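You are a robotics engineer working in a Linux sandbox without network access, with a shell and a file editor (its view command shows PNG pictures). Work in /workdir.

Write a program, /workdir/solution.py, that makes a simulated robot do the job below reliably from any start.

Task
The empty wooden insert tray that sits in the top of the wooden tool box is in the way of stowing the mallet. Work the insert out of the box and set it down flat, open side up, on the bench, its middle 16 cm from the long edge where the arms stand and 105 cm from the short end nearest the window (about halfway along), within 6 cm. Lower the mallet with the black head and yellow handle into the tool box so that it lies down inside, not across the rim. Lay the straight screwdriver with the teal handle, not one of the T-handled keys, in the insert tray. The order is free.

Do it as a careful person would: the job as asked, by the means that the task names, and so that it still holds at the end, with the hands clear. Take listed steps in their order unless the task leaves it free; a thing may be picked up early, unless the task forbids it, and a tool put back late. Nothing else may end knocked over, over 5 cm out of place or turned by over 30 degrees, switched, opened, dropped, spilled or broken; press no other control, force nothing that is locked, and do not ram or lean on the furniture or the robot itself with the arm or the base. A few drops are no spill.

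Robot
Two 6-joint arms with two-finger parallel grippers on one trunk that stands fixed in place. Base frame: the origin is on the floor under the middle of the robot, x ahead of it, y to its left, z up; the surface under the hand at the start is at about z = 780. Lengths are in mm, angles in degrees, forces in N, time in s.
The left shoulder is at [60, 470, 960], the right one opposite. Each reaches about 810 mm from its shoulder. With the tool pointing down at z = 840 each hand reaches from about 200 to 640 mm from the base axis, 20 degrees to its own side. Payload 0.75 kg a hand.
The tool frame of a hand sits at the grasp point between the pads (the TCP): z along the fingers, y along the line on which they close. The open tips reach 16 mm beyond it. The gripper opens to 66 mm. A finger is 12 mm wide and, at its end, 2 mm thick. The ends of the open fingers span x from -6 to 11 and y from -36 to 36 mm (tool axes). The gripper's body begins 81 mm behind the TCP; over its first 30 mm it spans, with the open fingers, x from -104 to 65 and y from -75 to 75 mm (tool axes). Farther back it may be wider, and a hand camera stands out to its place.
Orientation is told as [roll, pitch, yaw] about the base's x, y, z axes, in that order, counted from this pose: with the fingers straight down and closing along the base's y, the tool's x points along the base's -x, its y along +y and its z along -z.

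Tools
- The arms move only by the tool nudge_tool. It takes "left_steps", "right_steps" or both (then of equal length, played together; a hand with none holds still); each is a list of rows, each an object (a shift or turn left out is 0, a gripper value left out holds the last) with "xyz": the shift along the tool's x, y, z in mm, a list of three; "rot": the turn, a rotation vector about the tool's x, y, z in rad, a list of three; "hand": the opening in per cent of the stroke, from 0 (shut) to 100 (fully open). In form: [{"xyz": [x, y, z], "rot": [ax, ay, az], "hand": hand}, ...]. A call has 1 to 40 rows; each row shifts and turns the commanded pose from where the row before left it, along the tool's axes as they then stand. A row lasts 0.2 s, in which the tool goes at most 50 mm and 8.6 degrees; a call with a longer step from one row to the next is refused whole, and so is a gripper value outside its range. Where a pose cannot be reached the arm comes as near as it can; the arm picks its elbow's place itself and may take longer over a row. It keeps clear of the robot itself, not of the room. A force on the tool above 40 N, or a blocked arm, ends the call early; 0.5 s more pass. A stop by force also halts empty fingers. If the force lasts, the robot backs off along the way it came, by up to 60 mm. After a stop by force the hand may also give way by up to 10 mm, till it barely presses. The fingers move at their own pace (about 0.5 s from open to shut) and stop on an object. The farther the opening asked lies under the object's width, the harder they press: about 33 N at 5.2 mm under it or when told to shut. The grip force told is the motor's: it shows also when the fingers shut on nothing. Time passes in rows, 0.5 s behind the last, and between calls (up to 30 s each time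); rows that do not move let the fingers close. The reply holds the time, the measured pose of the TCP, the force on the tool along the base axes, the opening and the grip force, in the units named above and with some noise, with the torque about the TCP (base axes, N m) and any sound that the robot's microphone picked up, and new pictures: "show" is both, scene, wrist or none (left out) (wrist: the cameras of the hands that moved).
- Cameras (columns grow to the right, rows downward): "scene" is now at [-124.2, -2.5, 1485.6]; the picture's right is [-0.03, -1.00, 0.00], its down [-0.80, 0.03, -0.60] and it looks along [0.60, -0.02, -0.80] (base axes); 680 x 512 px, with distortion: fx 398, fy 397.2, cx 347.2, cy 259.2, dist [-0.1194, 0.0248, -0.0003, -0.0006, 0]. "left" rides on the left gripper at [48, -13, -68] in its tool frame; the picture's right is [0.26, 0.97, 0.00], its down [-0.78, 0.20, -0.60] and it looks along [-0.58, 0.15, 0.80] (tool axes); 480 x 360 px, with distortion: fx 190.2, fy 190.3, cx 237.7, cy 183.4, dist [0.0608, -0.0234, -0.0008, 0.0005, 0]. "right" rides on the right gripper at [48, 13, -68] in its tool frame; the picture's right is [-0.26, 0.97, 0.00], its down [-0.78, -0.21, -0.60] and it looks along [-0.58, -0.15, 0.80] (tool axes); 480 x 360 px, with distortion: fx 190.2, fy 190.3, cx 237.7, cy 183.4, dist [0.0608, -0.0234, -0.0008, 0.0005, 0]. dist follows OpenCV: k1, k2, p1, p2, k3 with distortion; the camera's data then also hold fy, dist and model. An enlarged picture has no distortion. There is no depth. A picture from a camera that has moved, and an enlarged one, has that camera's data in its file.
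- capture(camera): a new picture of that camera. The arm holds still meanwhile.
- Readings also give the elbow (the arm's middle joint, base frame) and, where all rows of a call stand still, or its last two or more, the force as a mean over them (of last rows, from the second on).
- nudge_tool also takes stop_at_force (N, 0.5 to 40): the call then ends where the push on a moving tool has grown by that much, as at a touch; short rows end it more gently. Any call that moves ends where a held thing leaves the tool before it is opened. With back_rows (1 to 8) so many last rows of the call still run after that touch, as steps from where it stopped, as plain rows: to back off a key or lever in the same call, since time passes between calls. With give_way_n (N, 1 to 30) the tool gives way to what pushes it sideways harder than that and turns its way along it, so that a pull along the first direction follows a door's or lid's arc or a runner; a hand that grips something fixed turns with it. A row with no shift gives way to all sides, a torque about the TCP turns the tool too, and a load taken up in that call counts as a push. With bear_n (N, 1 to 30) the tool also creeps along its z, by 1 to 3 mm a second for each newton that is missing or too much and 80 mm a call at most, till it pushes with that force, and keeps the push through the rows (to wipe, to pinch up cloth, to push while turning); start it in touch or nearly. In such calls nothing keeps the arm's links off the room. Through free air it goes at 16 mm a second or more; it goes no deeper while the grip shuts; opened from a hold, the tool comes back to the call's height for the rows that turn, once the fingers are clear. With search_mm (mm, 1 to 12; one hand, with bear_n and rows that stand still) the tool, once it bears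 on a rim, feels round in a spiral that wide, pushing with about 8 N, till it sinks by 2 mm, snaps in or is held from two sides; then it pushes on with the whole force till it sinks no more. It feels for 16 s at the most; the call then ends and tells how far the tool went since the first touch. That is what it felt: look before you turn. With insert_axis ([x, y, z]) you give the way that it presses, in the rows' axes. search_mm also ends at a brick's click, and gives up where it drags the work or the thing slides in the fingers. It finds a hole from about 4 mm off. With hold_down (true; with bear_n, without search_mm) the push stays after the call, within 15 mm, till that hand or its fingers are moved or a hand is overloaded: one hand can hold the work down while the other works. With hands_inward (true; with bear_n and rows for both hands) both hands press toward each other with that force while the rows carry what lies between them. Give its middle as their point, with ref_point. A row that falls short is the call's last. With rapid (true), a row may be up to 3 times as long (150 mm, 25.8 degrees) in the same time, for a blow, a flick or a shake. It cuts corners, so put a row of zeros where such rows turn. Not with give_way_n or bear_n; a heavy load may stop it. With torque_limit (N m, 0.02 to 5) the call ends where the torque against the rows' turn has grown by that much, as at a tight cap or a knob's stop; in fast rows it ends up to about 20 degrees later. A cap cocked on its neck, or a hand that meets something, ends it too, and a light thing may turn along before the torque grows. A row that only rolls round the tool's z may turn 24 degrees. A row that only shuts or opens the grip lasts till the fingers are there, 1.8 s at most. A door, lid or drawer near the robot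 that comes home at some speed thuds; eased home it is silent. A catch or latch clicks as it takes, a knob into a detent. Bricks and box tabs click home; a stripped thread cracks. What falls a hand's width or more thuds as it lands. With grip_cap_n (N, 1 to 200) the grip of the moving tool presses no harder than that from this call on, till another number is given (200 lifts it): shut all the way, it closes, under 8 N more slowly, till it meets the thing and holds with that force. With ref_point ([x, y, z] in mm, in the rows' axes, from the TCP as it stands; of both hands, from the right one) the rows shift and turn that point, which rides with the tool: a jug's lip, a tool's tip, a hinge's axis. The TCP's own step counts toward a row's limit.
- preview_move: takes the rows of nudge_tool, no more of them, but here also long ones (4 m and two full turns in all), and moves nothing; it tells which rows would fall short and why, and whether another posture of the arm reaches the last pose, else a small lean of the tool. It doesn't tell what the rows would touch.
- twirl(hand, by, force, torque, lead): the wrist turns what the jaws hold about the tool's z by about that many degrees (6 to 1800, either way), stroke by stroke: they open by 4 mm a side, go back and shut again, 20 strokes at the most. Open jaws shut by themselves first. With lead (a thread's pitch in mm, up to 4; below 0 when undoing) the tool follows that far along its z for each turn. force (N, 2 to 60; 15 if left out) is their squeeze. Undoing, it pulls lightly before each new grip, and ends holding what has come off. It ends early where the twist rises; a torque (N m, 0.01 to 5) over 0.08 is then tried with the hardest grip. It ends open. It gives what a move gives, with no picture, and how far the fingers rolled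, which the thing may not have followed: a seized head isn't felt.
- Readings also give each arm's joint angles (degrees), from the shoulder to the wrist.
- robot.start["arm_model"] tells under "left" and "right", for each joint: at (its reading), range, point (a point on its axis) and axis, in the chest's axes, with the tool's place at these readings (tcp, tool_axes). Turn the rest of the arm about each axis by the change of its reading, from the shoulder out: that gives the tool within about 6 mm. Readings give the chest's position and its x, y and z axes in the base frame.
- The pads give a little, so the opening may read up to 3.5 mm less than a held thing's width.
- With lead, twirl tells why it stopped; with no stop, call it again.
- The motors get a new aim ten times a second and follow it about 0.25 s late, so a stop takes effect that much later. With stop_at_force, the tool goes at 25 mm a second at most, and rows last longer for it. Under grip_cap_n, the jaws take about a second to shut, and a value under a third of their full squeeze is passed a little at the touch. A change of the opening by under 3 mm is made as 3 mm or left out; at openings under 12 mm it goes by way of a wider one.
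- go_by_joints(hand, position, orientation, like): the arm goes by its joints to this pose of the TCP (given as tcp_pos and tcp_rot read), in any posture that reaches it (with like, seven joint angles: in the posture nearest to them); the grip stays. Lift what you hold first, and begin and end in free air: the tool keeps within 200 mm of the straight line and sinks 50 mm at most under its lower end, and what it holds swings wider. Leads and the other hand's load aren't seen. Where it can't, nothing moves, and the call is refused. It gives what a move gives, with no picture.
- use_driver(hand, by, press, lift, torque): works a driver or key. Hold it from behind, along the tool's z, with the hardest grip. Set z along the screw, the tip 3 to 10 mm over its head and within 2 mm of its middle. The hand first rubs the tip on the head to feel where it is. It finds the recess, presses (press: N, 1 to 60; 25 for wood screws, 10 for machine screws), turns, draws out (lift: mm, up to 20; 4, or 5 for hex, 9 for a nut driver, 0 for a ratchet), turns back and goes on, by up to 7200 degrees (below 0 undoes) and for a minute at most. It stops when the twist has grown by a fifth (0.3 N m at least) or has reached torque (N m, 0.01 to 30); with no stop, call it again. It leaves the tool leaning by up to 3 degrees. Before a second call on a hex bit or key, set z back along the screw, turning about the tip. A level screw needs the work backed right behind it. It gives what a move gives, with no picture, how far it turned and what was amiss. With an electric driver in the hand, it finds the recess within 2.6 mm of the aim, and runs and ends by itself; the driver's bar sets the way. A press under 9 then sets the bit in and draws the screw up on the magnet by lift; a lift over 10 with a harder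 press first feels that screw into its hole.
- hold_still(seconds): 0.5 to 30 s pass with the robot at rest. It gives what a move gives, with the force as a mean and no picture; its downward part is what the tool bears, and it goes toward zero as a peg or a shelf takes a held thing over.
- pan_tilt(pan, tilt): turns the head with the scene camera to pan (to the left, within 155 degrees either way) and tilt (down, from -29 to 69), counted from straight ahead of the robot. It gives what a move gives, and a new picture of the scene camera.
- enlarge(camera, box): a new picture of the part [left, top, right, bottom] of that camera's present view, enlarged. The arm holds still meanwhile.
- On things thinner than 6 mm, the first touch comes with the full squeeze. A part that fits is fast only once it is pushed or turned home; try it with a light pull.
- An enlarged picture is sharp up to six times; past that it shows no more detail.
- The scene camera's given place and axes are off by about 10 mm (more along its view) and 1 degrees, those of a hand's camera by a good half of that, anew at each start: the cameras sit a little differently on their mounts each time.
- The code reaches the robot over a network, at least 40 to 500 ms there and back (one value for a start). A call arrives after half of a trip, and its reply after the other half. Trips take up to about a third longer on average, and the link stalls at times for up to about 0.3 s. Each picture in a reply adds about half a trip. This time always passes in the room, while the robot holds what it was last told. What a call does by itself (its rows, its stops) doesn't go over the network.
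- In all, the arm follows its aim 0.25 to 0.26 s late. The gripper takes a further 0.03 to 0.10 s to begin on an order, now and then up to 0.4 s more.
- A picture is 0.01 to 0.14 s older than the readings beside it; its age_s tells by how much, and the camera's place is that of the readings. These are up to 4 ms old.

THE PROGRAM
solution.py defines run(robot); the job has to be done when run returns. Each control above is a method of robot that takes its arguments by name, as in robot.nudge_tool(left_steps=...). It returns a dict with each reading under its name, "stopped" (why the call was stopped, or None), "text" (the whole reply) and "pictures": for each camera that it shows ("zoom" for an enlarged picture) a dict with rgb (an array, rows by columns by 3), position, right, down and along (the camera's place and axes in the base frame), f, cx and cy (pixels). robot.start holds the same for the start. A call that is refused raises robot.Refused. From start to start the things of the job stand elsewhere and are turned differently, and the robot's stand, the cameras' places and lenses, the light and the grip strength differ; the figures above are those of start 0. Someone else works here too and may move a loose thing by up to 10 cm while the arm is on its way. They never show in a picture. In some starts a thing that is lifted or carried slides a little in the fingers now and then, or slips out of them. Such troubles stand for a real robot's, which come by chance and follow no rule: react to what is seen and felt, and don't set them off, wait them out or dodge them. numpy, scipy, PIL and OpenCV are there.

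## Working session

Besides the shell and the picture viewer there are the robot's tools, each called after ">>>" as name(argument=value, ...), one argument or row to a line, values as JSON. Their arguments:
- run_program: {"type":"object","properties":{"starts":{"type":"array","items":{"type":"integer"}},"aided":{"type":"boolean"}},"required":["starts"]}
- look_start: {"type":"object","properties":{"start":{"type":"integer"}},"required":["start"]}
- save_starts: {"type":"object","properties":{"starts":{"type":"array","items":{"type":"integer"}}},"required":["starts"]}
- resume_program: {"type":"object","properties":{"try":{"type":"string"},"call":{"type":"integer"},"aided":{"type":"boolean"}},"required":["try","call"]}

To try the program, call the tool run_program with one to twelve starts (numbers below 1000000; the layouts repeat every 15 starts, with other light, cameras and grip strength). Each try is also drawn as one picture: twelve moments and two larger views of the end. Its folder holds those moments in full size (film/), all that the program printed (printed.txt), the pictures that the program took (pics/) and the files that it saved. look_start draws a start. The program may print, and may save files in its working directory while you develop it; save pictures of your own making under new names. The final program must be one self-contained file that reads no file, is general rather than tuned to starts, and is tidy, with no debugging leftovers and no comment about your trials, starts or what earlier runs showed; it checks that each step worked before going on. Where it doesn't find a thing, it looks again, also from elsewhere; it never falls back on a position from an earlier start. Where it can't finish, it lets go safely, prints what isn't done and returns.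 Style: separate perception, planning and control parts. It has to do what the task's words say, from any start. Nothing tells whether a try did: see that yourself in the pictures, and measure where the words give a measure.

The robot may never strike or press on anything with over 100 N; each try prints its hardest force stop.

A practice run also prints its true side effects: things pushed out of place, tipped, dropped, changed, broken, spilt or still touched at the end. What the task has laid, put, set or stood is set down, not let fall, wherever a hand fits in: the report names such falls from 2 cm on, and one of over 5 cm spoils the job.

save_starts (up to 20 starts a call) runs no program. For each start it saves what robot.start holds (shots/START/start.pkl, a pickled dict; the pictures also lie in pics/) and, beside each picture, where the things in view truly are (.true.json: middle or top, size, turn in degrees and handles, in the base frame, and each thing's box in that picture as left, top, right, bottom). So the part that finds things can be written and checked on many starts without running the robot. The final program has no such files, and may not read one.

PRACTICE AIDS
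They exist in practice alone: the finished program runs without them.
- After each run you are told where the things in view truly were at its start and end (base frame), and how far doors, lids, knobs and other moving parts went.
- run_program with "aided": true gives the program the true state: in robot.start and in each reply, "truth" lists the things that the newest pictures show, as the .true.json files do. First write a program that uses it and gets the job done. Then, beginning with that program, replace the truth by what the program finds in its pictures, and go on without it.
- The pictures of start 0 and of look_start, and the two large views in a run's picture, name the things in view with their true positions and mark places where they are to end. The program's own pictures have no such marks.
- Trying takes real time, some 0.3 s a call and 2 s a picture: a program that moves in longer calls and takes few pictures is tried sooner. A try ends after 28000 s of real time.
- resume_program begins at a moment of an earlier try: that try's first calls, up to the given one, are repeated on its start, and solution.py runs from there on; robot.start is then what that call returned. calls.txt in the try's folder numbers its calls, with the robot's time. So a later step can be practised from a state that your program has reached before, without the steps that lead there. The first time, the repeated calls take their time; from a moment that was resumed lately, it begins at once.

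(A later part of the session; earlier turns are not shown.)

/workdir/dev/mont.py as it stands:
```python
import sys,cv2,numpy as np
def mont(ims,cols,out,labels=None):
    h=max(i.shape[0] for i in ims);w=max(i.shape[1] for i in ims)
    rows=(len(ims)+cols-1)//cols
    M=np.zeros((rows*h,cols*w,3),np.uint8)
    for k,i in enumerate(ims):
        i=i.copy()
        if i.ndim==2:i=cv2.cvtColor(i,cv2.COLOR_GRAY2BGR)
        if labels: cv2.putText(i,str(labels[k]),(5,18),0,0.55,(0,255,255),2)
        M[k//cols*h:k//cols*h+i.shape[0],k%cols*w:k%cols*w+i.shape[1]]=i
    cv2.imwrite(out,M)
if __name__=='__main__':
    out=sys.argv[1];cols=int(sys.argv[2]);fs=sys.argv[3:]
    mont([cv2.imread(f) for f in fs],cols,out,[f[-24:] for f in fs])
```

```bash
cd /workdir && cat src/70_control.py src/80_job.py
```

```text
# ----------------------------------------------------------------------------
# Control
# ----------------------------------------------------------------------------

class Setback(Exception):
    """A step did not work out."""


class Link:
    """The robot, with the last reply that held readings."""

    def __init__(self, robot):
        self.robot, self.reply = robot, robot.start

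    def call(self, control, **arguments):
        try:
            reply = getattr(self.robot, control)(**arguments)
        except self.robot.Refused as refusal:
            raise Setback(f"{control} was refused: {refusal}") from refusal
        if "left_tcp_pos" in reply:
            self.reply = reply
        return reply


SHOULDER_PLAY, ELBOW_PLAY = 0.0018, 0.55  # degrees that friction holds back: per mm of reach, and in all
REVERSAL = 0.2


def against_friction(model, track, drive):
    """Aims that draw the tool along a track of read poses: shoulder and elbow lead by what their friction holds back.

    The drive tells, from -1 to 1, which way these two joints were last driven; the one at the end is returned too.
    """
    angles = model.joints(track.p, track.R)[0][:, 1:3]
    aims = []
    for pose, change in zip(track.poses(), np.diff(angles, axis=0, prepend=angles[:1])):
        drive = np.clip(drive + change / REVERSAL, -1, 1)
        reach = np.linalg.norm((pose.p - model.shoulder)[:2])
        aims.append(model.swung(pose, drive[0] * SHOULDER_PLAY * reach, drive[1] * ELBOW_PLAY))
    return aims, drive


class Arm:
    """Moves one arm to true tool poses. Its soft joints trail the aim, so the aim keeps the lead that it has."""

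    MAX_ROWS = 40
    BRISK, CAREFUL, FEELING = (36.0, 8.0), (20.0, 6.0), (5.0, 1.5)
    TOUCH, BEARING, PROBE, MOST_LEAD = 12.0, 4.0, 8.0, 80.0

    def __init__(self, link, model):
        self.link, self.model, self.side = link, model, model.side
        self.aim, self.drive = self.read, np.zeros(2)

    @property
    def read(self):
        return read_pose(self.link.reply, self.side)

    @property
    def tool(self):
        return self.model.tool(self.link.reply)

    @property
    def opening(self):
        return self.model.opening(self.link.reply)

    def nudge(self, rows, **options):
        return self.link.call("nudge_tool", **{self.side + "_steps": rows}, **options)

    def pause(self, show):
        """Holds still for a moment; returns the readings and the pictures asked for."""
        return self.nudge([{}], show=show)

    def set_jaws(self, opening):
        self.nudge([{"hand": float(np.clip(100 * opening / STROKE, 0, 100))}, {}])

    def steer(self, poses, pace, **options):
        """Moves through the poses; returns why the robot stopped on the way, or None."""
        start = self.read
        aims, drive = against_friction(self.model, Track([start] + [self.model.as_read(pose) for pose in poses], *pace), self.drive)
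        lead = Pose(self.aim.p - aims[0].p, self.aim.R @ aims[0].R.T) if self.aim.gap(start)[0] < self.MOST_LEAD else Pose()
        aims = Track([self.aim] + [aim.led(lead) for aim in aims[1:]], 1.25 * pace[0], 1.05 * pace[1]).poses()
        for first in range(0, len(aims) - 1, self.MAX_ROWS):
            part = aims[first:first + self.MAX_ROWS + 1]
            steps = [(a.inverse() @ b).six() for a, b in zip(part, part[1:])]
            rows = [{"xyz": step[:3].tolist(), "rot": np.radians(step[3:]).tolist()} for step in steps]
            stopped = self.nudge(rows, **options)["stopped"]
            if stopped and "measured" in stopped:
                self.aim, self.drive = self.read, np.zeros(2)
                return stopped
            if stopped:
                aims, self.drive = against_friction(self.model, Track([start, self.read]), self.drive)
                self.aim = aims[-1].led(lead)
                return stopped
            self.aim = part[-1]
        self.drive = drive
        return None

    def move(self, poses, pace=CAREFUL, within=None):
        """Moves through free air and, if asked, corrects till the tool is within so many mm of the last pose."""
        for _ in range(4):
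            stopped = self.steer(poses, pace)
            if stopped:
                raise Setback(f"the {self.side} arm stopped: {stopped}")
            distance, angle = self.tool.gap(poses[-1])
            if distance < (within or 40.0) and angle < (within or 40.0) / 2:
                return
            poses = poses[-1:]
        if distance > 20:
            raise Setback(f"the {self.side} arm did not get where it should")

    def feel(self, target, beyond=0.0):
        """Goes straight to a pose, and on by beyond, till something bears; returns how far it stayed short.

        Friction in the joints can feel like a touch, so only what also stops short, unguarded steps counts.
        """
        way, stalls = unit(target.p - self.tool.p), 0

        def short():
            return (target.p - self.tool.p) @ way

        for _ in range(10):
            before = short()
            if before < 3.0 or stalls == 2:
                break
            self.steer([self.tool.toward(target, min(1.0, self.PROBE / before))], self.FEELING)
            stalls = stalls + 1 if before - short() < 2.0 else 0
            if not stalls:
                self.steer([target.shifted(beyond * way)], self.FEELING, stop_at_force=self.TOUCH)
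        return short()



    def touch_down(self):
        """Creeps straight down till the tool bears lightly on what is just below it."""
        before = self.read
        self.nudge([{}] * 6, bear_n=self.BEARING, insert_axis=(self.aim.R.T @ -UP).tolist())
        self.aim = self.aim.shifted(self.read.p - before.p)
# ----------------------------------------------------------------------------
# The job
# ----------------------------------------------------------------------------

HEAD_VIEWS = ((0, 50), (-25, 50), (25, 50))
GRIP_WIDTHS = {"tray": (2.5, 11.0), "mallet": (14.0, 29.0), "screwdriver": (11.0, 22.0)}
ZOOM_RADII = {"mallet": 210.0, "screwdriver": 135.0}
MAY_REST_HIGH = {"tray": 12.0, "mallet": 30.0, "screwdriver": 12.0}
FAIR_PRICE = 0.55
MAX_ROUNDS, MAX_SETBACKS = 20, 6


@dataclass
class Load:
    """What a hand holds, and its pose in the tool frame."""
    name: str
    held: Pose


class Slipped(Setback):
    """A held thing has left the fingers."""


class Job:
    def __init__(self, robot):
        self.link, self.scene = Link(robot), Scene()
        self.start = robot.start
        models = {side: ArmModel(robot.start, side) for side in SIDES}
        self.observer = Observer(models, self.scene)
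        self.planners = {side: Planner(model, self.scene) for side, model in models.items()}
        self.arms = {side: Arm(self.link, model) for side, model in models.items()}
        self.last_seen = {}
        self.setbacks = dict.fromkeys(SHAPES, 0)
        self.mallet_rested = False

    # Looking

    def head_view(self, pan, tilt):
        return self.observer.view(self.link.call("pan_tilt", pan=pan, tilt=tilt), "scene")

    def enlarge(self, view, point, radius):
        """An enlarged view of what lies around a point in the head's latest view."""
        half = view.size / 2 / np.clip(view.size[1] * view.pose.local(point)[2] / (2 * radius * view.focal[1]), 1, 5)
        middle = np.clip(view.project(point), half, view.size - half)
        reply = self.link.call("enlarge", camera="scene", box=np.r_[middle - half, middle + half].round().astype(int).tolist())
        return self.observer.enlarged(view, reply["pictures"]["zoom"])

    def glance(self, arm, held=()):
        """Views from the head and from an arm's hand, with the box's pose and that hand's error checked by them."""
        reply = arm.pause(show="both")
        head = self.observer.view(reply, "scene")
        if self.observer.locate("box", [head], held):
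            self.observer.calibrate_hand(arm.side, reply, held=held)
        return [head, self.observer.view(reply, arm.side)]

    def look_at(self, arm, name):
        """Finds a thing near a hand. A tool is placed by that hand's camera alone, whose errors the hand shares."""
        views = self.glance(arm)
        return self.observer.locate(name, views) if name == "tray" else self.observer.locate_by_hand(name, arm.side, self.link.reply)

    def survey(self):
        """Calibrates the cameras and finds the bench and the box."""
        for side, arm in self.arms.items():
            arm.move([self.parking(arm)], Arm.BRISK)
            replies = []
            for opening in (STROKE / 2, STROKE):
                arm.set_jaws(opening)
                replies.append(arm.pause(show="wrist"))
            self.observer.calibrate_mount(side, replies)
        if not any(self.observer.calibrate(self.link.call("pan_tilt", pan=pan, tilt=tilt), self.start) for pan, tilt in HEAD_VIEWS):
            raise Setback("the tool box is nowhere to be seen")
        views = [self.observer.view(self.link.reply, "scene")]
        for pan in (-35, 35):
            views.append(self.head_view(pan, 44))
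            self.scene.bench = find_bench(views, self.scene.poses["box"], self.scene.blocks())
            if self.scene.bench:
                return
        raise Setback("the bench's edges are nowhere to be seen")

    def find_from_head(self, name, view):
        """Looks for a thing in the head's latest view, and for a tool in enlarged parts of it, the likeliest first."""
        if name not in ZOOM_RADII:
            return self.observer.locate(name, [view])
        suspects = self.observer.suspects(name, view)[:4]
        return any(self.observer.locate(name, [self.enlarge(view, point, ZOOM_RADII[name])]) for point in suspects)

    def search(self, name, head):
        """Looks for a thing with the hands' cameras, first where it was last and where the head's view does not reach."""
        points = np.array([(x, y, BENCH_Z + 20) for x in range(220, 820, 30) for y in range(-600, 600, 30)], float)
        shoulders = [arm.model.shoulder for arm in self.arms.values()]
        points = points[np.min([np.linalg.norm(points - shoulder, axis=1) for shoulder in shoulders], axis=0) < 740]
        hints = [self.last_seen[name] * [1, 1, 0] + (BENCH_Z + 20) * UP] if name in self.last_seen else []
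        hints += self.observer.suspects(name, head)[:1] if name in FINDERS else []
        unseen = points[~head.shows(points, self.scene.blocks(name)) & ~np.array([self.scene.holds("box", p, 25) for p in points])]
        points = np.concatenate([points[::4], unseen] + [hint + np.random.default_rng(0).normal(0, (40, 40, 0), (80, 3)) for hint in hints])
        for _ in range(5):
            options = [(*self.planners[side].viewpoint(self.observer.view(self.start, side), points), side) for side in SIDES]
            tool, _, side = max(options, key=lambda option: option[1])
            if tool is None:
                break
            arm = self.arms[side]
            self.park(but=arm)
            arm.set_jaws(STROKE)
            self.travel(arm, tool)
            if self.look_at(arm, name):
                return True
            points = points[~self.observer.view(self.link.reply, side).shows(points, self.scene.blocks(name), 15)]
        return False

    def forget(self, name):
        if name in self.scene.poses:
            self.last_seen[name] = self.scene.poses.pop(name).p

    def take_stock(self):
        """Brings all poses up to date, with the arms out of the way."""
        self.park()
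        view = self.head_view(*HEAD_VIEWS[0])
        missing = [name for name in SHAPES if not self.find_from_head(name, view)]
        for name in missing:
            if name == "box" or (name == "mallet" and self.scene.lies_in("mallet", "box")):
                continue
            if name in self.scene.poses:
                self.last_seen[name] = self.scene.poses[name].p
            if not self.search(name, view):
                self.forget(name)

    # Moving

    @staticmethod
    def parking(arm):
        return leaning_tool(arm.model.shoulder + (240, 50 * np.sign(arm.model.shoulder[1]), 190), 180)

    def park(self, but=None):
        for arm in self.arms.values():
            if arm is not but and arm.tool.gap(self.parking(arm))[0] > 50:
                self.travel(arm, self.parking(arm))

    def travel(self, arm, goal, load=None, within=None):
        route = self.planners[arm.side].route(arm.tool, goal, arm.opening, *((load.name, load.held) if load else ()))
        if route is None:
            raise Setback(f"the {arm.side} arm has no clear way")
        arm.move(route[1:], Arm.CAREFUL if load else Arm.BRISK, within)

    # Taking

    def choose(self, name, picks, places, most=np.inf):
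        """The arm and the grip that serve best, or None if none does for that price."""
        options = [(*planner.best_pick(name, picks, places), side) for side, planner in self.planners.items()]
        pick, price, side = min(options, key=lambda option: option[1])
        return (self.arms[side], pick) if price < most else None

    def approach(self, arm, name, pick, picks, places):
        """Brings the hand before a thing and follows it until it is seen to lie where the grip expects it."""
        self.park(but=arm)
        arm.set_jaws(STROKE)
        for _ in range(4):
            self.travel(arm, pick.ready, within=8.0)
            before = self.scene.poses[name]
            if not self.look_at(arm, name):
                self.forget(name)
                raise Setback(f"the {name} is not where it was")
            distance, angle = before.gap(self.scene.poses[name])
            if distance < 20 and angle < 8:
                return replace(pick, tool=self.scene.poses[name] @ before.inverse() @ pick.tool)
            pick, _ = self.planners[arm.side].best_pick(name, picks, places, near=arm.tool)
            if pick is None:
                break
        raise Setback(f"the {name} has moved")

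    @staticmethod
    def grips(arm, name):
        least, most = GRIP_WIDTHS[name]
        return least < arm.opening < most

    def grasp(self, arm, name, pick):
        arm.set_jaws(pick.opening)
        arm.move([backed(pick.tool, 36.0)], within=3.5)
        if arm.feel(pick.tool) < 10:
            arm.touch_down()
            arm.model.correct(self.link.reply, arm.tool.shifted((pick.tool.p[2] - arm.tool.p[2]) * UP))
            arm.set_jaws(0)
            if self.grips(arm, name):
                return Load(name, pick.held)
            arm.set_jaws(pick.opening)
        arm.move([pick.ready])
        raise Setback(f"the fingers missed the {name}")

    # Carrying and setting down

    def check_grip(self, arm, load):
        self.scene.poses[load.name] = arm.tool @ load.held
        if not self.grips(arm, load.name):
            self.forget(load.name)
            raise Slipped(f"the {load.name} has slipped out")

    def check_hold(self, arm, load):
        """Looks at how the hand holds its load and at where that is to go."""
        self.check_grip(arm, load)
        blocks = placed(SHAPES[load.name], arm.tool @ load.held)
        views = self.glance(arm, [block.grown(4) for block in blocks])
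        if load.name == "tray":
            load.held = self.observer.held_tray(views, arm.tool, load.held)
            return
        if load.name == "screwdriver":
            self.observer.locate("tray", views, blocks)
        middle = (arm.tool @ load.held @ FINDERS[load.name].middle).p
        views[0] = self.enlarge(views[0], middle, ZOOM_RADII[load.name])
        load.held, tool = self.observer.held_tool(load.name, views, arm.tool, load.held)
        if load.name == "mallet":
            arm.model.correct(self.link.reply, tool)

    def release(self, arm, name, away):
        arm.set_jaws(GRIP_WIDTHS[name][1] + 16)
        arm.move([away])

    def set_down(self, arm, load, place):
        """Lowers a load from above its place and lets go if it has come to rest there; tells whether it has."""
        above, rest = place.above @ load.held.inverse(), place.rest @ load.held.inverse()
        arm.move([above], within=4.0)
        close = rest.toward(above, 45.0 / rest.gap(above)[0])
        clear = close.gap(above)[0] < 30 or arm.feel(close) < 20
        if clear and close.gap(above)[0] > 30:
            arm.move([close], within=5.0)
        rests = clear and arm.feel(rest, 7.0) < MAY_REST_HIGH[load.name]
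        self.check_grip(arm, load)
        if rests:
            self.scene.poses[load.name] = place.rest
            self.release(arm, load.name, above)
        else:
            arm.move([above])
        return rests

    def loosened(self, load, pick):
        """Whether the mallet has swung or slid in the fingers so far that it is better taken anew."""
        distance, angle = load.held.inverse().gap(pick.held.inverse())
        return load.name == "mallet" and self.setbacks["mallet"] < 2 and (distance > 14 or angle > 14)

    def deliver(self, arm, load, pick, places):
        """Lifts a load, carries it over one of the places and sets it down there."""
        lifted = False
        for _ in range(10):
            try:
                if not lifted:
                    arm.move([pick.carried], within=14.0)
                self.check_hold(arm, load)
                if not lifted and self.loosened(load, pick):
                    break
                lifted = True
                place, _ = self.planners[arm.side].best_place(load.name, load.held, places, arm.tool, per_mm=0.001)
                if place is None:
                    break
                above = place.above @ load.held.inverse()
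                distance, angle = arm.tool.gap(above)
                if distance > 25 or angle > 12:
                    self.travel(arm, above, load, within=14.0)
                elif self.set_down(arm, load, place):
                    return
            except Slipped:
                raise
            except Setback as setback:
                print(f"Going on with the {load.name}: {setback}.")
                self.check_grip(arm, load)
        raise Setback(f"the {load.name} could not be carried to its place in this grip")

    def put_back(self, arm, load, pick):
        """Frees a hand that could not deliver its load: sets that down where it was taken, or else where it is."""
        with contextlib.suppress(Setback):
            if self.grips(arm, load.name) and arm.tool.gap(pick.carried)[0] > 25:
                self.travel(arm, pick.carried, load, within=8.0)
        if self.grips(arm, load.name):
            arm.feel(arm.tool.shifted((BENCH_Z + 10 - arm.tool.p[2]) * UP))
        self.forget(load.name)
        rise = BENCH_Z + BOX_HEIGHT + 50 - arm.tool.p[2] if self.scene.holds("box", arm.tool.p, 40) else 60.0
        self.release(arm, load.name, arm.tool.shifted(max(rise, 0) * UP))

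    def transfer(self, name, picks, places, most=np.inf):
        """Takes a thing to one of the places; tells whether there was a plan for that."""
        choice = self.choose(name, picks, places, most)
        if choice is None:
            return False
        arm = choice[0]
        pick = self.approach(arm, name, choice[1], picks, places)
        load = self.grasp(arm, name, pick)
        try:
            self.deliver(arm, load, pick, places)
        except Setback:
            self.put_back(arm, load, pick)
            raise
        self.look_at(arm, name)
        return True

    def slide_tray(self):
        """Draws the seated tray along its ledges till a finger fits behind it; tells whether there was a plan for that."""
        choice = self.choose("tray", tray_pulls, None)
        if choice is None:
            return False
        arm = choice[0]
        pick = self.approach(arm, "tray", choice[1], tray_pulls, None)
        self.grasp(arm, "tray", pick)
        slide = tray_slide(self.scene)
        arm.feel(arm.tool.shifted(slide))
        self.scene.poses["tray"] = self.scene.poses["tray"].shifted(slide)
        self.release(arm, "tray", backed(arm.tool, pick.distance))
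        return True

    # Deciding

    def undone(self):
        """What is still to do, by the thing that it concerns."""
        poses, left = self.scene.poses, {}
        if "tray" not in poses or poses["tray"].gap(Pose(self.scene.tray_goal))[0] > GOAL_TOLERANCE - 12:
            left["tray"] = "the insert tray is not in its place on the bench"
        if not self.scene.lies_in("mallet", "box"):
            left["mallet"] = "the mallet does not lie in the tool box"
        if not self.scene.lies_in("screwdriver", "tray"):
            left["screwdriver"] = "the screwdriver does not lie in the tray"
        return left

    def move_tray(self):
        stuck = self.scene.tray_seated and np.linalg.norm(tray_slide(self.scene)) > 15
        return (stuck and self.slide_tray()) or self.transfer("tray", tray_picks, tray_places)

    def move_mallet(self):
        """Where no grip serves well for both taking the mallet and stowing it, it is first laid down nearer."""
        if "tray" not in self.scene.poses or self.scene.tray_seated:
            return False
        if not self.mallet_rested:
            if self.transfer("mallet", mallet_picks, mallet_places, FAIR_PRICE):
                return True
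            self.mallet_rested = self.transfer("mallet", far_mallet_picks, mallet_rests)
            if self.mallet_rested:
                return True
        return self.transfer("mallet", mallet_picks, mallet_places) or self.transfer("mallet", far_mallet_picks, mallet_rests)

    def move_screwdriver(self):
        return "tray" in self.scene.poses and self.transfer("screwdriver", driver_picks, driver_places)

    def attend_to(self, name):
        """Tries the next step for a thing; tells whether there was one to try."""
        if name not in self.scene.poses or self.setbacks[name] >= MAX_SETBACKS:
            return False
        try:
            return {"tray": self.move_tray, "mallet": self.move_mallet, "screwdriver": self.move_screwdriver}[name]()
        except Setback as setback:
            print(f"Trying again: {setback}.")
            self.setbacks[name] += 1
            return True

    def work(self):
        """Does the job step by step, looking anew after each; returns what is left undone."""
        for _ in range(MAX_ROUNDS):
            try:
                if self.scene.bench is None:
                    self.survey()
                self.take_stock()
                if not any(self.attend_to(name) for name in self.undone()):
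                    break
            except Setback as setback:
                print(f"Trying again: {setback}.")
        with contextlib.suppress(Setback):
            self.park()
        return list(self.undone().values()) if self.scene.bench else ["the bench or the tool box was not found, so nothing was moved"]


def run(robot):
    left = Job(robot).work()
    print("Not done: " + "; ".join(left) + "." if left else "Done.")
```

```bash
cd /workdir && cat src/36_observer.py; cat dev/t8.py; cat dev/debug.py; cat dev/build.sh
```

```text
# ----------------------------------------------------------------------------
# Perception: keeping the scene and the cameras' errors up to date
# ----------------------------------------------------------------------------

HEAD_ERROR = (10, 10, 20, 1, 1, 1)
MOUNT_ERROR = (4, 4, 4, 0.5, 0.5, 0.5)
HAND_ERROR, HAND_DRIFT = (8, 8, 8, 3, 3, 3), (3, 3, 3, 1.5, 1.5, 1.5)
LYING_DRIFT = (6, 6, 0, 0, 0, 2)
FAINT_PAINT, CLEAR_TOOL, SURE_TOOL = 0.22, 0.48, 0.65


class Observer:
    """Turns the robot's replies into views, and views into the poses of the things."""

    def __init__(self, models, scene):
        self.models, self.scene = models, scene
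        self.head_error = Pose()

    def view(self, reply, camera):
        screens = list(STAND_BLOCKS)
        for side, model in self.models.items():
            screens += model.fingers(reply) + (model.links(reply) if side != camera else [])
        picture = reply["pictures"][camera]
        if camera == "scene":
            return View(picture, told_pose(picture) @ self.head_error, screens)
        return View(picture, self.models[camera].tool(reply) @ self.models[camera].camera, screens)

    def enlarged(self, view, picture):
        """The view of an enlarged part of a view of the head's camera."""
        told = view.pose @ self.head_error.inverse()
        return View(picture, view.pose @ told.inverse() @ told_pose(picture), placed(view.screens, view.pose))

    def landmarks(self, view, held=()):
        """The edges of the box and the tray that show in a view."""
        blocks = self.scene.blocks() + list(held)
        return np.concatenate([visible_pieces(view, self.scene.poses[name].apply(pieces), Pose(), blocks)
                               for name, pieces in (("box", BOX.pieces), ("tray", TRAY.pieces)) if name in self.scene.poses])

    def calibrate_mount(self, side, replies):
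        """Finds where a hand's camera sits by its pictures of the fingers."""
        model = self.models[side]
        measures = [(self.view(reply, side),
                     lambda x, p=edge_pieces(finger_edges(side, model.opening(reply)), 8): model.camera.led(Pose.small(x)).local(p))
                    for reply in replies]
        x, score, _ = fit_edges(measures, MOUNT_ERROR, 300)
        if score > GOOD_FIT:
            model.camera = model.camera.led(Pose.small(x))

    def calibrate_hand(self, side, reply, sigma=HAND_DRIFT, held=()):
        """Finds where a hand truly is by what its camera sees of the box and the tray; tells whether it could."""
        model, view = self.models[side], self.view(reply, side)
        tool, pieces = model.tool(reply), self.landmarks(view, held)
        if len(pieces) < 12:
            return False
        x, score, _ = fit_edges([(view, lambda x: (tool @ Pose.small(x) @ model.camera).local(pieces))], sigma, 400)
        if score > GOOD_FIT:
            model.correct(reply, tool @ Pose.small(x))
        return score > GOOD_FIT

    def calibrate_head(self, reply, box_sigma):
        """Fits the error of the head's camera along with the box's pose; returns how well the edges fit."""
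        view, box = self.view(reply, "scene"), self.scene.poses["box"]
        pieces = box.local(self.landmarks(view))
        if len(pieces) < 30:
            return 0.0

        def moved(x):
            return box @ Pose.flat(x[6], x[7], 0, x[8])

        x, score, _ = fit_edges([(view, lambda x: (view.pose @ Pose.small(x)).local(moved(x).apply(pieces)))],
                                (*HEAD_ERROR, *box_sigma), 400)
        self.head_error = self.head_error @ Pose.small(x)
        self.move_box(moved(x))
        return score

    def calibrate(self, reply, start):
        """Finds the box in a reply's head picture, and by it the errors of that camera and of the hands."""
        trials = []
        for guess in box_guesses([self.view(reply, "scene")]):
            self.head_error, self.scene.poses = Pose(), {"box": guess}
            trials.append((self.calibrate_head(reply, (15, 15, 2)), self.head_error, self.scene.poses))
        score, self.head_error, self.scene.poses = max(trials, key=lambda trial: trial[0])
        if score < 0.45:
            self.head_error, self.scene.poses = Pose(), {}
            return False
        self.locate_tray([self.view(reply, "scene")])
        self.calibrate_head(reply, (5, 5, 0.5))
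        offsets = [self.models[side].offset for side in SIDES if self.calibrate_hand(side, start, HAND_ERROR)]
        if offsets:
            shift = np.sum(offsets, axis=0) / (len(offsets) + 0.2) * [1, 1, 0]
            self.move_box(self.scene.poses["box"].shifted(-shift))
            self.calibrate_head(reply, (0.1, 0.1, 0.5))
            for model in self.models.values():
                model.offset = np.zeros(3)
                self.calibrate_hand(model.side, start, HAND_DRIFT)
        return True

    def move_box(self, box):
        """Gives the box a new pose; what lies in it goes along."""
        motion = box @ self.scene.poses["box"].inverse()
        inside = {name: motion @ pose for name, pose in self.scene.others("box").items() if self.scene.holds("box", pose.p)}
        self.scene.poses.update(inside, box=box)

    def locate(self, name, views, held=()):
        """Brings a thing's pose up to date; tells whether it was seen. Held blocks may hide parts of it."""
        method = {"box": self.locate_box, "tray": self.locate_tray, "mallet": self.locate_mallet,
                  "screwdriver": self.locate_screwdriver}[name]
        return method(views, list(held))

    def locate_box(self, views, held=()):
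        def fit(guess, sigma):
            self.move_box(guess)
            return fit_shape(views, BOX, self.scene.blocks("box") + list(held), guess, sigma)

        known = self.scene.poses["box"]
        box = best_fit([fit(known, LYING_DRIFT)], 0.62) or best_fit(
            [fit(guess, (12, 12, 0, 0, 0, 2)) for guess in [known] + box_guesses(views)], 0.5)
        self.move_box(box or known)
        return box is not None

    def locate_tray(self, views, held=()):
        others = self.scene.blocks("tray") + list(held)

        def fit(guesses, sigma=LYING_DRIFT, least=GOOD_FIT):
            return best_fit([fit_shape(views, TRAY, others, guess, sigma) for guess in guesses if guess], least)

        tray = None
        if "tray" in self.scene.poses and not self.scene.tray_seated:
            tray = fit([self.scene.poses["tray"]])
        tray = (tray or fit([find_seated_tray(views, self.scene.poses["box"])], (1, 3, 0, 0, 0, 0.4), 0.45)
                or fit(tray_guesses(views, others)))
        if tray:
            self.scene.poses["tray"] = tray
        return tray is not None

    def sights(self, name, views, held=()):
        blocks = [block.grown(1.5) for block in self.scene.blocks(name) + list(held)]
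        return [(view, view.sight(blocks)) for view in views]

    def candidates(self, name, sights):
        """Different poses that a tool may have by its paint, each on the floor under it, the likeliest first."""
        finder, found = FINDERS[name], []
        rough = [self.scene.poses[name]] if name in self.scene.poses else []
        for floor in [BENCH_Z] + ([self.scene.poses["tray"].p[2] + TRAY_WALL] if self.scene.tray_seated else []):
            rough += [pose for pose, _ in finder.search(sights, floor)]
        fits = [finder.refit(sights, pose, self.scene.floor_under((pose @ finder.middle).p), 4.0) for pose in rough]
        for pose, score in sorted(fits, key=lambda fit: -fit[1]):
            if score > FAINT_PAINT and all(sum(pose.gap(other)) > 25 for other in found):
                found.append(pose)
        return found

    def suspects(self, name, view):
        """The middles of the handles of what might be a tool in a view."""
        return [(pose @ FINDERS[name].middle).p for pose in self.candidates(name, self.sights(name, [view]))]

    def fit_mallet(self, views, held, sigma, pivot=None):
        """The mallet's pose, free by sigma about the pivot or else its middle; None if it doesn't show."""
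        sights, others = self.sights("mallet", views, held), self.scene.blocks("mallet") + list(held)

        def confirm(guess):
            return MALLET_FINDER.confirm(sights, others, guess, sigma, Pose(pivot or (guess @ MALLET_FINDER.middle).p))

        known = [self.scene.poses["mallet"]] if "mallet" in self.scene.poses else []
        rough = best_fit([confirm(guess) for guess in known + self.candidates("mallet", sights)[:3]], 0.3)
        least = SURE_TOOL if self.scene.lies_in("mallet", "box") else CLEAR_TOOL
        return rough and best_fit([confirm(rough @ Pose((along, 0, 0))) for along in (0, -12, 12)], least)

    def locate_mallet(self, views, held=()):
        mallet = self.fit_mallet(views, held, LYING_DRIFT)
        if mallet:
            self.scene.poses["mallet"] = mallet
        return mallet is not None

    def locate_by_hand(self, name, side, reply):
        """Finds a tool with a hand's camera alone. What keeps the mallet from lying flat on the bench is that hand's error."""
        view, tool = self.view(reply, side), self.models[side].tool(reply)
        if name != "mallet":
            return self.locate(name, [view])
        mallet = self.fit_mallet([view], (), HAND_ERROR, tuple(tool.p))
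        if mallet and not self.scene.holds("box", mallet.p, BOX_WALL):
            level = lying_mallet(0, 0, mallet.yaw)
            motion = Pose(tool.p, level.R @ mallet.R.T) @ Pose(-tool.p)
            motion = motion.shifted(UP * (level.p[2] - motion.apply(mallet.p)[2]))
            distance, angle = tool.gap(motion @ tool)
            if distance > 25 or angle > 12:
                return False
            self.models[side].correct(reply, motion @ tool)
            mallet = motion @ mallet
        if mallet:
            self.scene.poses["mallet"] = mallet
        return mallet is not None

    def locate_screwdriver(self, views, held=()):
        """A screwdriver is told from the keys by its outline and by the blade that goes on in line with its handle."""
        sights, others = self.sights("screwdriver", views, held), self.scene.blocks("screwdriver") + list(held)
        known = self.scene.poses.get("screwdriver")
        options = []
        for handle, way in itertools.product(self.candidates("screwdriver", sights), (0, 180)):
            pose, blade = with_blade(sights, handle @ Pose.flat(0, 0, 0, way))
            if known is not None and sum(pose.gap(known)) < 35 and blade < 0:
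                blade = 0.8
            if blade > CLEAR_TOOL:
                pose, score = DRIVER_FINDER.confirm(sights, others, pose, (5, 3, 0, 0, 0, 2.5), pose @ Pose((30, 0, 0)))
                options.append((pose, score * blade))
        driver = best_fit(options, CLEAR_TOOL)
        if driver:
            self.scene.poses["screwdriver"] = driver
        return driver is not None

    def held_tray(self, views, tool, held):
        """Where the held tray is in the tool frame, starting from where it is thought to be."""
        fit = fit_shape(views, TRAY, self.scene.blocks("tray"), tool @ held, (6, 4, 6, 3, 4, 1.5), starts=300)
        return tool.inverse() @ (best_fit([fit], 0.45) or tool @ held)

    def held_tool(self, name, views, tool, held):
        """Where a held tool is in the tool frame, and the hand's true pose, by views from the head and from that hand.

        A tool can slide between the pads and swing about the line on which they close. The hand's camera
        tells how it may lie; the head's camera decides between these, and shows the hand's error.
        """
        finder, others, before = FINDERS[name], self.scene.blocks(name), tool @ held
        pinch = Pose(before.apply(held.inverse().p * [1, 0, 0]), tool.R)
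        sights, shaft = self.sights(name, views[:1]), Pose(tool.p, before.R)

        def surprise(start, end):
            distance, angle = pinch.gap(end @ start.inverse() @ pinch)
            return 0.006 * distance + 0.004 * angle

        fits = [fit_shape(views[1:], finder.shape, others, before, (2, 1, 2, 2, 1.5, 1.5), pinch)]
        for swing, slide in itertools.product(range(-30, 31, 10), (0, -12, 12)):
            guess = pinch @ Pose(R=turn([0, 1, 0], swing)) @ pinch.inverse() @ before @ Pose((slide, 0, 0))
            fits.append(fit_shape(views[1:], finder.shape, others, guess, (5, 0.7, 3, 2, 3, 1), pinch, 100))
        fits = [(pose, score - surprise(before, pose)) for pose, score in fits if score] + [(before, 0.45)]
        options = []
        for pose, score in fits[:1] + sorted(fits, key=lambda fit: -fit[1]):
            if len(options) < 4 and all(sum(pose.gap(option[1])) > 8 for option in options):
                seen, clarity = finder.confirm(sights, others, pose, (5, 5, 5, 0, 2, 3), shaft)
                clarity = clarity - surprise(pose, seen)
                options.append((score + max(clarity, 0.3) + 0.1 * (not options), pose, seen if clarity > 0.5 else pose))
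        _, pose, seen = max(options, key=lambda option: option[0])
        return tool.inverse() @ pose, seen @ pose.inverse() @ tool
from lib import *
import time
def sp(M,*poses): return [int(M.posture(Track([p]))[2][0]) for p in poses]
for i in (map(int,sys.argv[1:]) if len(sys.argv)>1 else range(15)):
    st=pickle.load(open(f'shots/{i}/start.pkl','rb'));s=true_scene(shot_truth(i))
    steps=[('tray','right',tray_pulls,None),('tray','left',tray_picks,tray_places),('mallet','right',mallet_picks,mallet_places),('screwdriver','left',driver_picks,driver_places)]
    while steps:
        name,h,picks,places=steps.pop(0)
        t0=time.time();M=ArmModel(st,h);P=Planner(M,s);park=leaning_tool(M.shoulder+(240,50*np.sign(M.shoulder[1]),190),180)
        pick,price=P.best_pick(name,picks,places)
        if picks is mallet_picks and not getattr(s,'again',0) and price>FAIR_PRICE:
            print(i,name,'direct',f'{price:.2f}',pick and sp(M,pick.ready,pick.tool,pick.carried));s.again=1;steps[:0]=[(name,h,far_mallet_picks,mallet_rests),(name,h,picks,places)];continue
        if pick is None: print(i,name,'NONE');continue
        r1=P.route(park,pick.ready,66)
        if places is None:
            print(i,'pull',f'{price:.2f}',desc(pick.tool),sp(M,pick.ready,pick.tool,pick.carried),r1 and len(r1));s.poses[name]=s.poses[name].shifted(pick.shift);continue
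        place,pp=P.best_place(name,pick.held,places,pick.carried);pe=P.pick_ease(name,pick,-9);g=pick.held.inverse()
        r2=P.route(pick.carried,place.above@g,20,name,pick.held);s.poses[name]=place.rest;r3=P.route(place.above@g,park,40)
        print(i,name[:4],f'{price:.2f} pe {pe:.2f} le {1+place.cost-pp:.2f}',desc(pick.tool),sp(M,pick.ready,pick.tool,pick.carried),'->',desc(place.rest@g),sp(M,place.above@g,place.rest@g),(place.rest.p-s.tray_goal)[:2] if name=='tray' else f'c{place.cost:.2f}',[r and len(r) for r in(r1,r2,r3)],round(time.time()-t0))


# ---- development only
import pickle, time as _time, functools, traceback
np.set_printoptions(precision=1, suppress=True, linewidth=200)
_LOG = []
_OUT = []
_print = print
def print(*a, **k):
    _OUT.append(' '.join(map(str, a))); _print(*a, **k)
_TRUTH = {}
def _desc(tool):
    z = tool.R[:, 2]
    return f"{tool.p} x{heading(tool.R[:,0]):.0f} t{np.degrees(np.arccos(np.clip(-z[2],-1,1))):.0f}>{heading(-z):.0f}"
def _true(name):
    t = _TRUTH.get({'box': 'wooden tool box', 'tray': 'tool tray', 'mallet': 'rubber mallet', 'screwdriver': 'teal screwdriver'}[name])
    if not t: return None
    c = np.array(t['centre'], float)
    if name == 'box': return c - (7, 0, 89), t['yaw'] + 90, t['tilt']
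    if name == 'tray': return c - (0, 0, 14), t['yaw'] + 90, t['tilt']
    if name == 'mallet': return c + direction(t['yaw']) * 130.5, t['yaw'] + 180, t['tilt']
    return c - direction(t['yaw']) * 42.5, t['yaw'], t['tilt']
def _err(name, pose):
    t = _true(name)
    if t is not None and name == 'mallet':
        c = np.array(_TRUTH['rubber mallet']['centre'], float)
        return f" ERRmid {pose.apply((130.5, 0, 0)) - c + (0, 0, 6.8)} {wrap(pose.yaw - t[1]):.1f} truetilt {t[2]}"
    return '' if t is None else f" ERR {pose.p - t[0]} {wrap(pose.yaw - t[1]):.1f} truetilt {t[2]}"
def _wrap(cls, name, after):
    f = getattr(cls, name)
    @functools.wraps(f)
    def g(self, *a, **k):
        t0 = _time.process_time(); r = f(self, *a, **k); dt = _time.process_time() - t0
        m = after(self, r, *a, **k)
        if m: _OUT.append(' '.join((f"[{len(_LOG)}] {m}" + (f" ({dt:.0f}s)" if dt > 2 else '')).split()))
        return r
    setattr(cls, name, g)
def _call(self, r, control, **k):
    _LOG.append((control, k, r))
    for t in r.get('truth', []) or []:
        if 'centre' in t: _TRUTH[t['name']] = t
    if r.get('stopped'): return 'STOP ' + r['stopped'][:110].replace('stopped in ', '').replace('the force on the tool ', '').replace('by as much as was asked; the commanded pose now', '')
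_wrap(Link, 'call', _call)
def _armstate(a, t): 
    return f"{a.side[0]} {_desc(t)} off {a.tool.p - t.p} {a.tool.gap(t)[1]:.1f} lead {a.aim.p - a.read.p} F {np.round(a.link.reply[a.side + '_force'])} w {a.opening}"
_wrap(Arm, 'move', lambda s, r, poses, *a, **k: f"move{len(poses)} " + _armstate(s, poses[-1]))
_wrap(Arm, 'feel', lambda s, r, t, *a, **k: f"feel {r:.1f} " + _armstate(s, t))
_wrap(Arm, 'set_jaws', lambda s, r, o: f"jaws {o} -> {s.opening} F {np.round(s.link.reply[s.side + '_force'])} grip {s.link.reply[s.side + '_grasp_force']} dz {s.model.offset[2]:.1f}" if o == 0 else None)
_wrap(Observer, 'locate', lambda s, r, name, v, *a: f"locate {name} {r} " + (f"{s.scene.poses[name].p} {s.scene.poses[name].yaw:.1f}" + _err(name, s.scene.poses[name]) if name in s.scene.poses else '') if name != 'box' or not r or len(_LOG) < 18 else None)
_wrap(Observer, 'locate_by_hand', lambda s, r, name, side, reply: f"byhand {name} {r} {s.models[side].offset} {Pose(R=s.models[side].twist).six()[3:]} " + (f"{s.scene.poses[name].p} {s.scene.poses[name].yaw:.1f}" + _err(name, s.scene.poses[name]) if name in s.scene.poses else '') if name == 'mallet' else None)
_wrap(Observer, 'calibrate_hand', lambda s, r, side, *a, **k: f"hand {side[0]} {s.models[side].offset} {Pose(R=s.models[side].twist).six()[3:]}" if r else None)
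_wrap(Observer, 'calibrate', lambda s, r, *a: f"calibrate {r} {s.head_error.six()}")
_wrap(Observer, 'held_tray', lambda s, r, v, tool, held: f"held tray {(held.inverse() @ r).six()} tilt {(tool @ r).tilt:.1f}" + _err('tray', tool @ r))
_wrap(Observer, 'held_tool', lambda s, r, name, v, tool, held: f"held {name} {r[0].inverse().p} d {(held.inverse() @ r[0]).six()[3:]} hand {(tool.inverse() @ r[1]).six()} tilt {(r[1] @ r[0]).tilt:.1f}" + _err(name, r[1] @ r[0]))
_wrap(Arm, 'touch_down', lambda s, r: f"touch {s.tool.p} F {np.round(s.link.reply[s.side + '_force'])}")
_wrap(Planner, 'best_pick', lambda s, r, name, picks, *a, **k: f"pick {s.model.side[0]} {picks.__name__} {r[1]:.2f} {_desc(r[0].tool)}" if r[0] else None)
_wrap(Planner, 'viewpoint', lambda s, r, *a: f"viewpoint {s.model.side[0]} {r[1]:.0f}")
_wrap(Job, 'survey', lambda s, r: f"bench {s.scene.bench} goal {s.scene.tray_goal}")
_VIEWS = []
def _snap(self, name):
    f = getattr(Observer, name)
    def g(self, thing, views, *a):
        _VIEWS.append((len(_LOG), name, thing, [dict(rgb=v.rgb, pose=(v.pose.p, v.pose.R), focal=v.focal, centre=v.centre, dist=v.dist, screens=[(b.low, b.high, b.frame.p, b.frame.R) for b in v.screens]) for v in views],
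                       {k: (p.p, p.R) for k, p in self.scene.poses.items()}, [(x.p, x.R) if isinstance(x, Pose) else [(b.low, b.high, b.frame.p, b.frame.R) for b in x] for x in a], {k: _true(k) for k in SHAPES}))
        return f(self, thing, views, *a)
    setattr(Observer, name, g)
_snap(None, 'locate'); _snap(None, 'held_tool')
_fit_mallet = Observer.fit_mallet
def _fm(self, views, held, sigma, pivot=None):
    if pivot: _VIEWS.append((len(_LOG), 'locate', 'mallet', [dict(rgb=v.rgb, pose=(v.pose.p, v.pose.R), focal=v.focal, centre=v.centre, dist=v.dist, screens=[(b.low, b.high, b.frame.p, b.frame.R) for b in v.screens]) for v in views], {k: (p.p, p.R) for k, p in self.scene.poses.items()}, [], {k: _true(k) for k in SHAPES}))
    return _fit_mallet(self, views, held, sigma, pivot)
Observer.fit_mallet = _fm
_run = run
def run(robot):
    _LOG.clear(); _OUT.clear(); _VIEWS.clear(); _TRUTH.clear()
    try: _run(robot)
    except Exception: traceback.print_exc(file=__import__('sys').stdout)
    finally:
        pickle.dump(dict(start=robot.start, log=_LOG, views=_VIEWS), open('log.pkl', 'wb')); open('dbg.txt', 'w').write('\n'.join(_OUT) + '\n')
cd /workdir; if [ "$1" = final ]; then cat src/*.py > solution.py; else cat src/*.py dev/debug.py > solution.py; fi; python -c "import solution"
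```

```bash
cd /workdir && sh dev/build.sh && cat dev/t36.py dev/lib.py; ls runs
```

```text
from lib import *
i=8;st=pickle.load(open(f'shots/{i}/start.pkl','rb'));s=true_scene(shot_truth(i));s.poses['tray']=Pose(s.tray_goal)
M=ArmModel(st,'right');P=Planner(M,s)
m=s.poses['mallet'];out=[]
walls,close=P.surroundings('mallet',m);mal=placed(SHAPES['mallet'],m)
for along,flip,pitch,roll,skew,up in itertools.product((54,70),(0,180),range(-45,46,5),range(-50,51,5),(0,-15,15,-30,30),(0,8)):
    tool=pinching(m.apply((along,0,0)),m.yaw+flip+skew,pitch,roll,46,780+up);R=Room(M,walls,close+mal,46)
    t=Track([backed(tool,60),tool,tool.shifted(10*UP)],40);el,wr,spare,travel=M.posture(t)
    if spare.min()<25 or travel.min()<2: continue
    g=R.gap(t).min();palm=t.carry(R.PALM);fore=wr[:,None]+R.FOREARM_SHARES*(el-wr)[:,None]
    out.append((min(1,R.reach(t).min())*min(1,g/25),along,flip,pitch,roll,skew,up,spare.min(),travel.min(),R.nearest(walls,palm).min(),R.nearest(walls,fore,R.FOREARM_RADII).min(),R.nearest(mal,palm).min(),R.nearest(close,palm).min()))
print('ease along flip pitch roll skew up spare travel palm-wall fore-wall palm-mallet palm-bench')
for a in (0,15,30):
  for lim in (36,51):
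    for o in sorted([o for o in out if abs(o[5])==a and abs(o[4])<lim],reverse=True)[:3]: print(np.round(o,2).tolist())
import glob,pickle,sys,json
sys.path.insert(0,'/workdir/dev')
from mont import mont
_src=''.join(open(f).read() for f in sorted(glob.glob('/workdir/src/*.py')))
open('/tmp/all_src.py','w').write(_src)
exec(compile(_src,'/tmp/all_src.py','exec'))
np.set_printoptions(precision=1,suppress=True,linewidth=200)
BOX_PIECES,TRAY_PIECES=BOX.pieces,TRAY.pieces
def bgr(a): return np.ascontiguousarray(a[...,::-1])
def draw(view,sets,scale=1,gain=1.0):
    im=cv2.resize(bgr(np.clip(view.rgb*gain,0,255).astype(np.uint8)),None,fx=scale,fy=scale,interpolation=cv2.INTER_CUBIC)
    for pts,col in sets:
        for u,v in (view.project(np.reshape(pts,(-1,3)))+0.5)*scale-0.5:
            if abs(u)<5000 and abs(v)<5000: cv2.circle(im,(int(round(u)),int(round(v))),0 if scale<2 else 1,col,-1)
    return im
def truth_of(things,T=None):
    T={} if T is None else T
    for t in things:
        if 'centre' in t or t['name']=='stone workbench':T[t['name']]=t
    return T
def shot_truth(i):
    T={}
    for c in ['scene','left','right']: truth_of(json.load(open(f'/workdir/shots/{i}/pics/000_{c}.true.json'))['things'],T)
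    return T
def true_scene(T):
    s=Scene();b=T['wooden tool box'];t=T['tool tray']
    s.poses['box']=Pose.flat(*b['centre'][:2],780,b['yaw']+90)@Pose((-7,0,0));s.poses['tray']=Pose.flat(*t['centre'][:2],t['centre'][2]-14,t['yaw']+90)
    if 'rubber mallet' in T:
        m=T['rubber mallet'];c=np.array(m['centre'])+direction(m['yaw'])*130.5;s.poses['mallet']=lying_mallet(c[0],c[1],m['yaw']+180,m['foot_top_z'][0])
    if 'teal screwdriver' in T:
        m=T['teal screwdriver'];c=np.array(m['centre'])-direction(m['yaw'])*42.5;s.poses['screwdriver']=lying_driver(c[0],c[1],m['yaw'],m['foot_top_z'][0])
    w=T['stone workbench']['top'];s.bench=Pose.flat(w[0]-610,w[1]-1060,780,0)
    return s
def desc(tool):
    z=tool.R[:,2];return f"{tool.p} xyaw {heading(tool.R[:,0]):.0f} tilt {np.degrees(np.arccos(-z[2])):.0f} to {heading(-z):.0f}"
def observer(start,scene=None): return Observer({h:ArmModel(start,h) for h in SIDES},scene or Scene())
def raw_view(rep,start,c): return observer(start).view(rep,c)
def true_view(rep,start,c,s):
    v=raw_view(rep,start,c);org=read_pose(rep,c) if c!='scene' else v.pose;rel=org.inverse()@v.pose
    pieces=np.concatenate([s.poses['box'].apply(BOX_PIECES),s.poses['tray'].apply(TRAY_PIECES)])
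    vis=visible_pieces(v,pieces,Pose(),placed(BOX_BLOCKS,s.poses['box'])+placed(TRAY_BLOCKS,s.poses['tray']))
    if len(vis)<15: return None
    x,sc,cov=fit_edges([(v,lambda x:(org@Pose.small(x)@rel).local(vis))],[8,8,8,3,3,3] if c!='scene' else [10,10,20,1,1,1],400)
    v.pose=org@Pose.small(x)@rel;v.x=x
    return v if sc>.55 else None
002_start0
003_start0
004_start0
004_start4
005_start0
007_start1
007_start2
007_start3
007_start5
007_start7
007_start8
008_start1
009_start1
010_start1
010_start2
010_start3
011_start1
012_start1
013_start1
014_start1
014_start5
015_start45
015_start47
015_start48
015_start49
015_start50
015_start53
016_start48
017_start48
```

>>> run_program(
  starts=[46],
  aided=true,
)

```text
start 46: the program ran to its end; ended at 397 s after 174 calls; force stops 1, the hardest at 40 N; side effects: none; picture: runs/018_start46/film.png
truly, at the start (base frame, mm): tool tray middle [390.0, 69.0, 942.0], turned -90.0 degrees; stone workbench top [850.0, 340.0, 780.0], turned -90.0 degrees; rubber mallet middle [711.0, -275.0, 809.0], turned -140.0 degrees; wooden tool box middle [397.0, -20.0, 869.0], turned -90.0 degrees; teal screwdriver middle [588.0, 289.0, 789.0], turned 91.0 degrees; tool tray top [390.0, 69.0, 934.0], turned -90.0 degrees; adjustable spanner middle [309.0, -85.0, 798.0], turned -89.0 degrees; long T-handle hex key middle [374.0, 50.0, 795.0], turned -96.0 degrees; 13 mm spanner middle [444.0, 34.0, 794.0], turned -78.0 degrees; long red screwdriver middle [485.0, -78.0, 800.0], turned -91.0 degrees
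truly, at the end (base frame, mm): tool tray middle [388.0, 323.0, 794.0], turned -91.0 degrees; stone workbench top [850.0, 340.0, 780.0], turned -90.0 degrees; rubber mallet middle [399.0, -20.0, 826.0], turned -92.0 degrees; wooden tool box middle [397.0, -20.0, 869.0], turned -90.0 degrees; teal screwdriver middle [389.0, 316.0, 795.0], turned 44.0 degrees; tool tray top [388.0, 323.0, 786.0], turned -91.0 degrees; primer bulb middle [445.0, 788.0, 873.0], slid to -0.0 (shut 0.0, open 6.0); clutch rotor middle [475.0, 725.0, 840.0], turned to -0.0 degrees (shut 0.0, open 360.0); stripped engine middle [501.0, 747.0, 844.0], turned -90.0 degrees; choke lever middle [487.0, 821.0, 893.0], turned to 0.0 degrees (shut 0.0, open 60.0); spark plug middle [558.0, -558.0, 791.0], turned -78.0 degrees
truly, parts that move: clutch rotor turns from 0 (shut) to 360 (open) degrees: -0 at the start, -0 to -0 on the way, -0 at the end; primer bulb slides from 0 (shut) to 6 (open) mm: -0 at the start, -0 to -0 on the way, -0 at the end; choke lever turns from 0 (shut) to 60 (open) degrees: 0 at the start, 0 to 0 on the way, 0 at the end; clutch drum turns from 0 (shut) to 360 (open) degrees: 0 at the start, 0 to 0 on the way, 0 at the end; clutch rotor turns from 0 (shut) to 360 (open) degrees: -0 at the start, -0 to -0 on the way, -0 at the end; clutch rotor turns from 0 (shut) to 360 (open) degrees: 0 at the start, 0 to 0 on the way, 0 at the end
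Going on with the mallet: the right arm has no clear way.
Going on with the mallet: the right arm has no clear way.
Going on with the mallet: the right arm has no clear way.
Going on with the mallet: the right arm has no clear way.
Going on with the mallet: the right arm stopped: stopped in row 3 (right hand): the force on the tool passed its limit at 40 N (the readings are from after the stop); the commanded pose is now the measured one.
Done.
```

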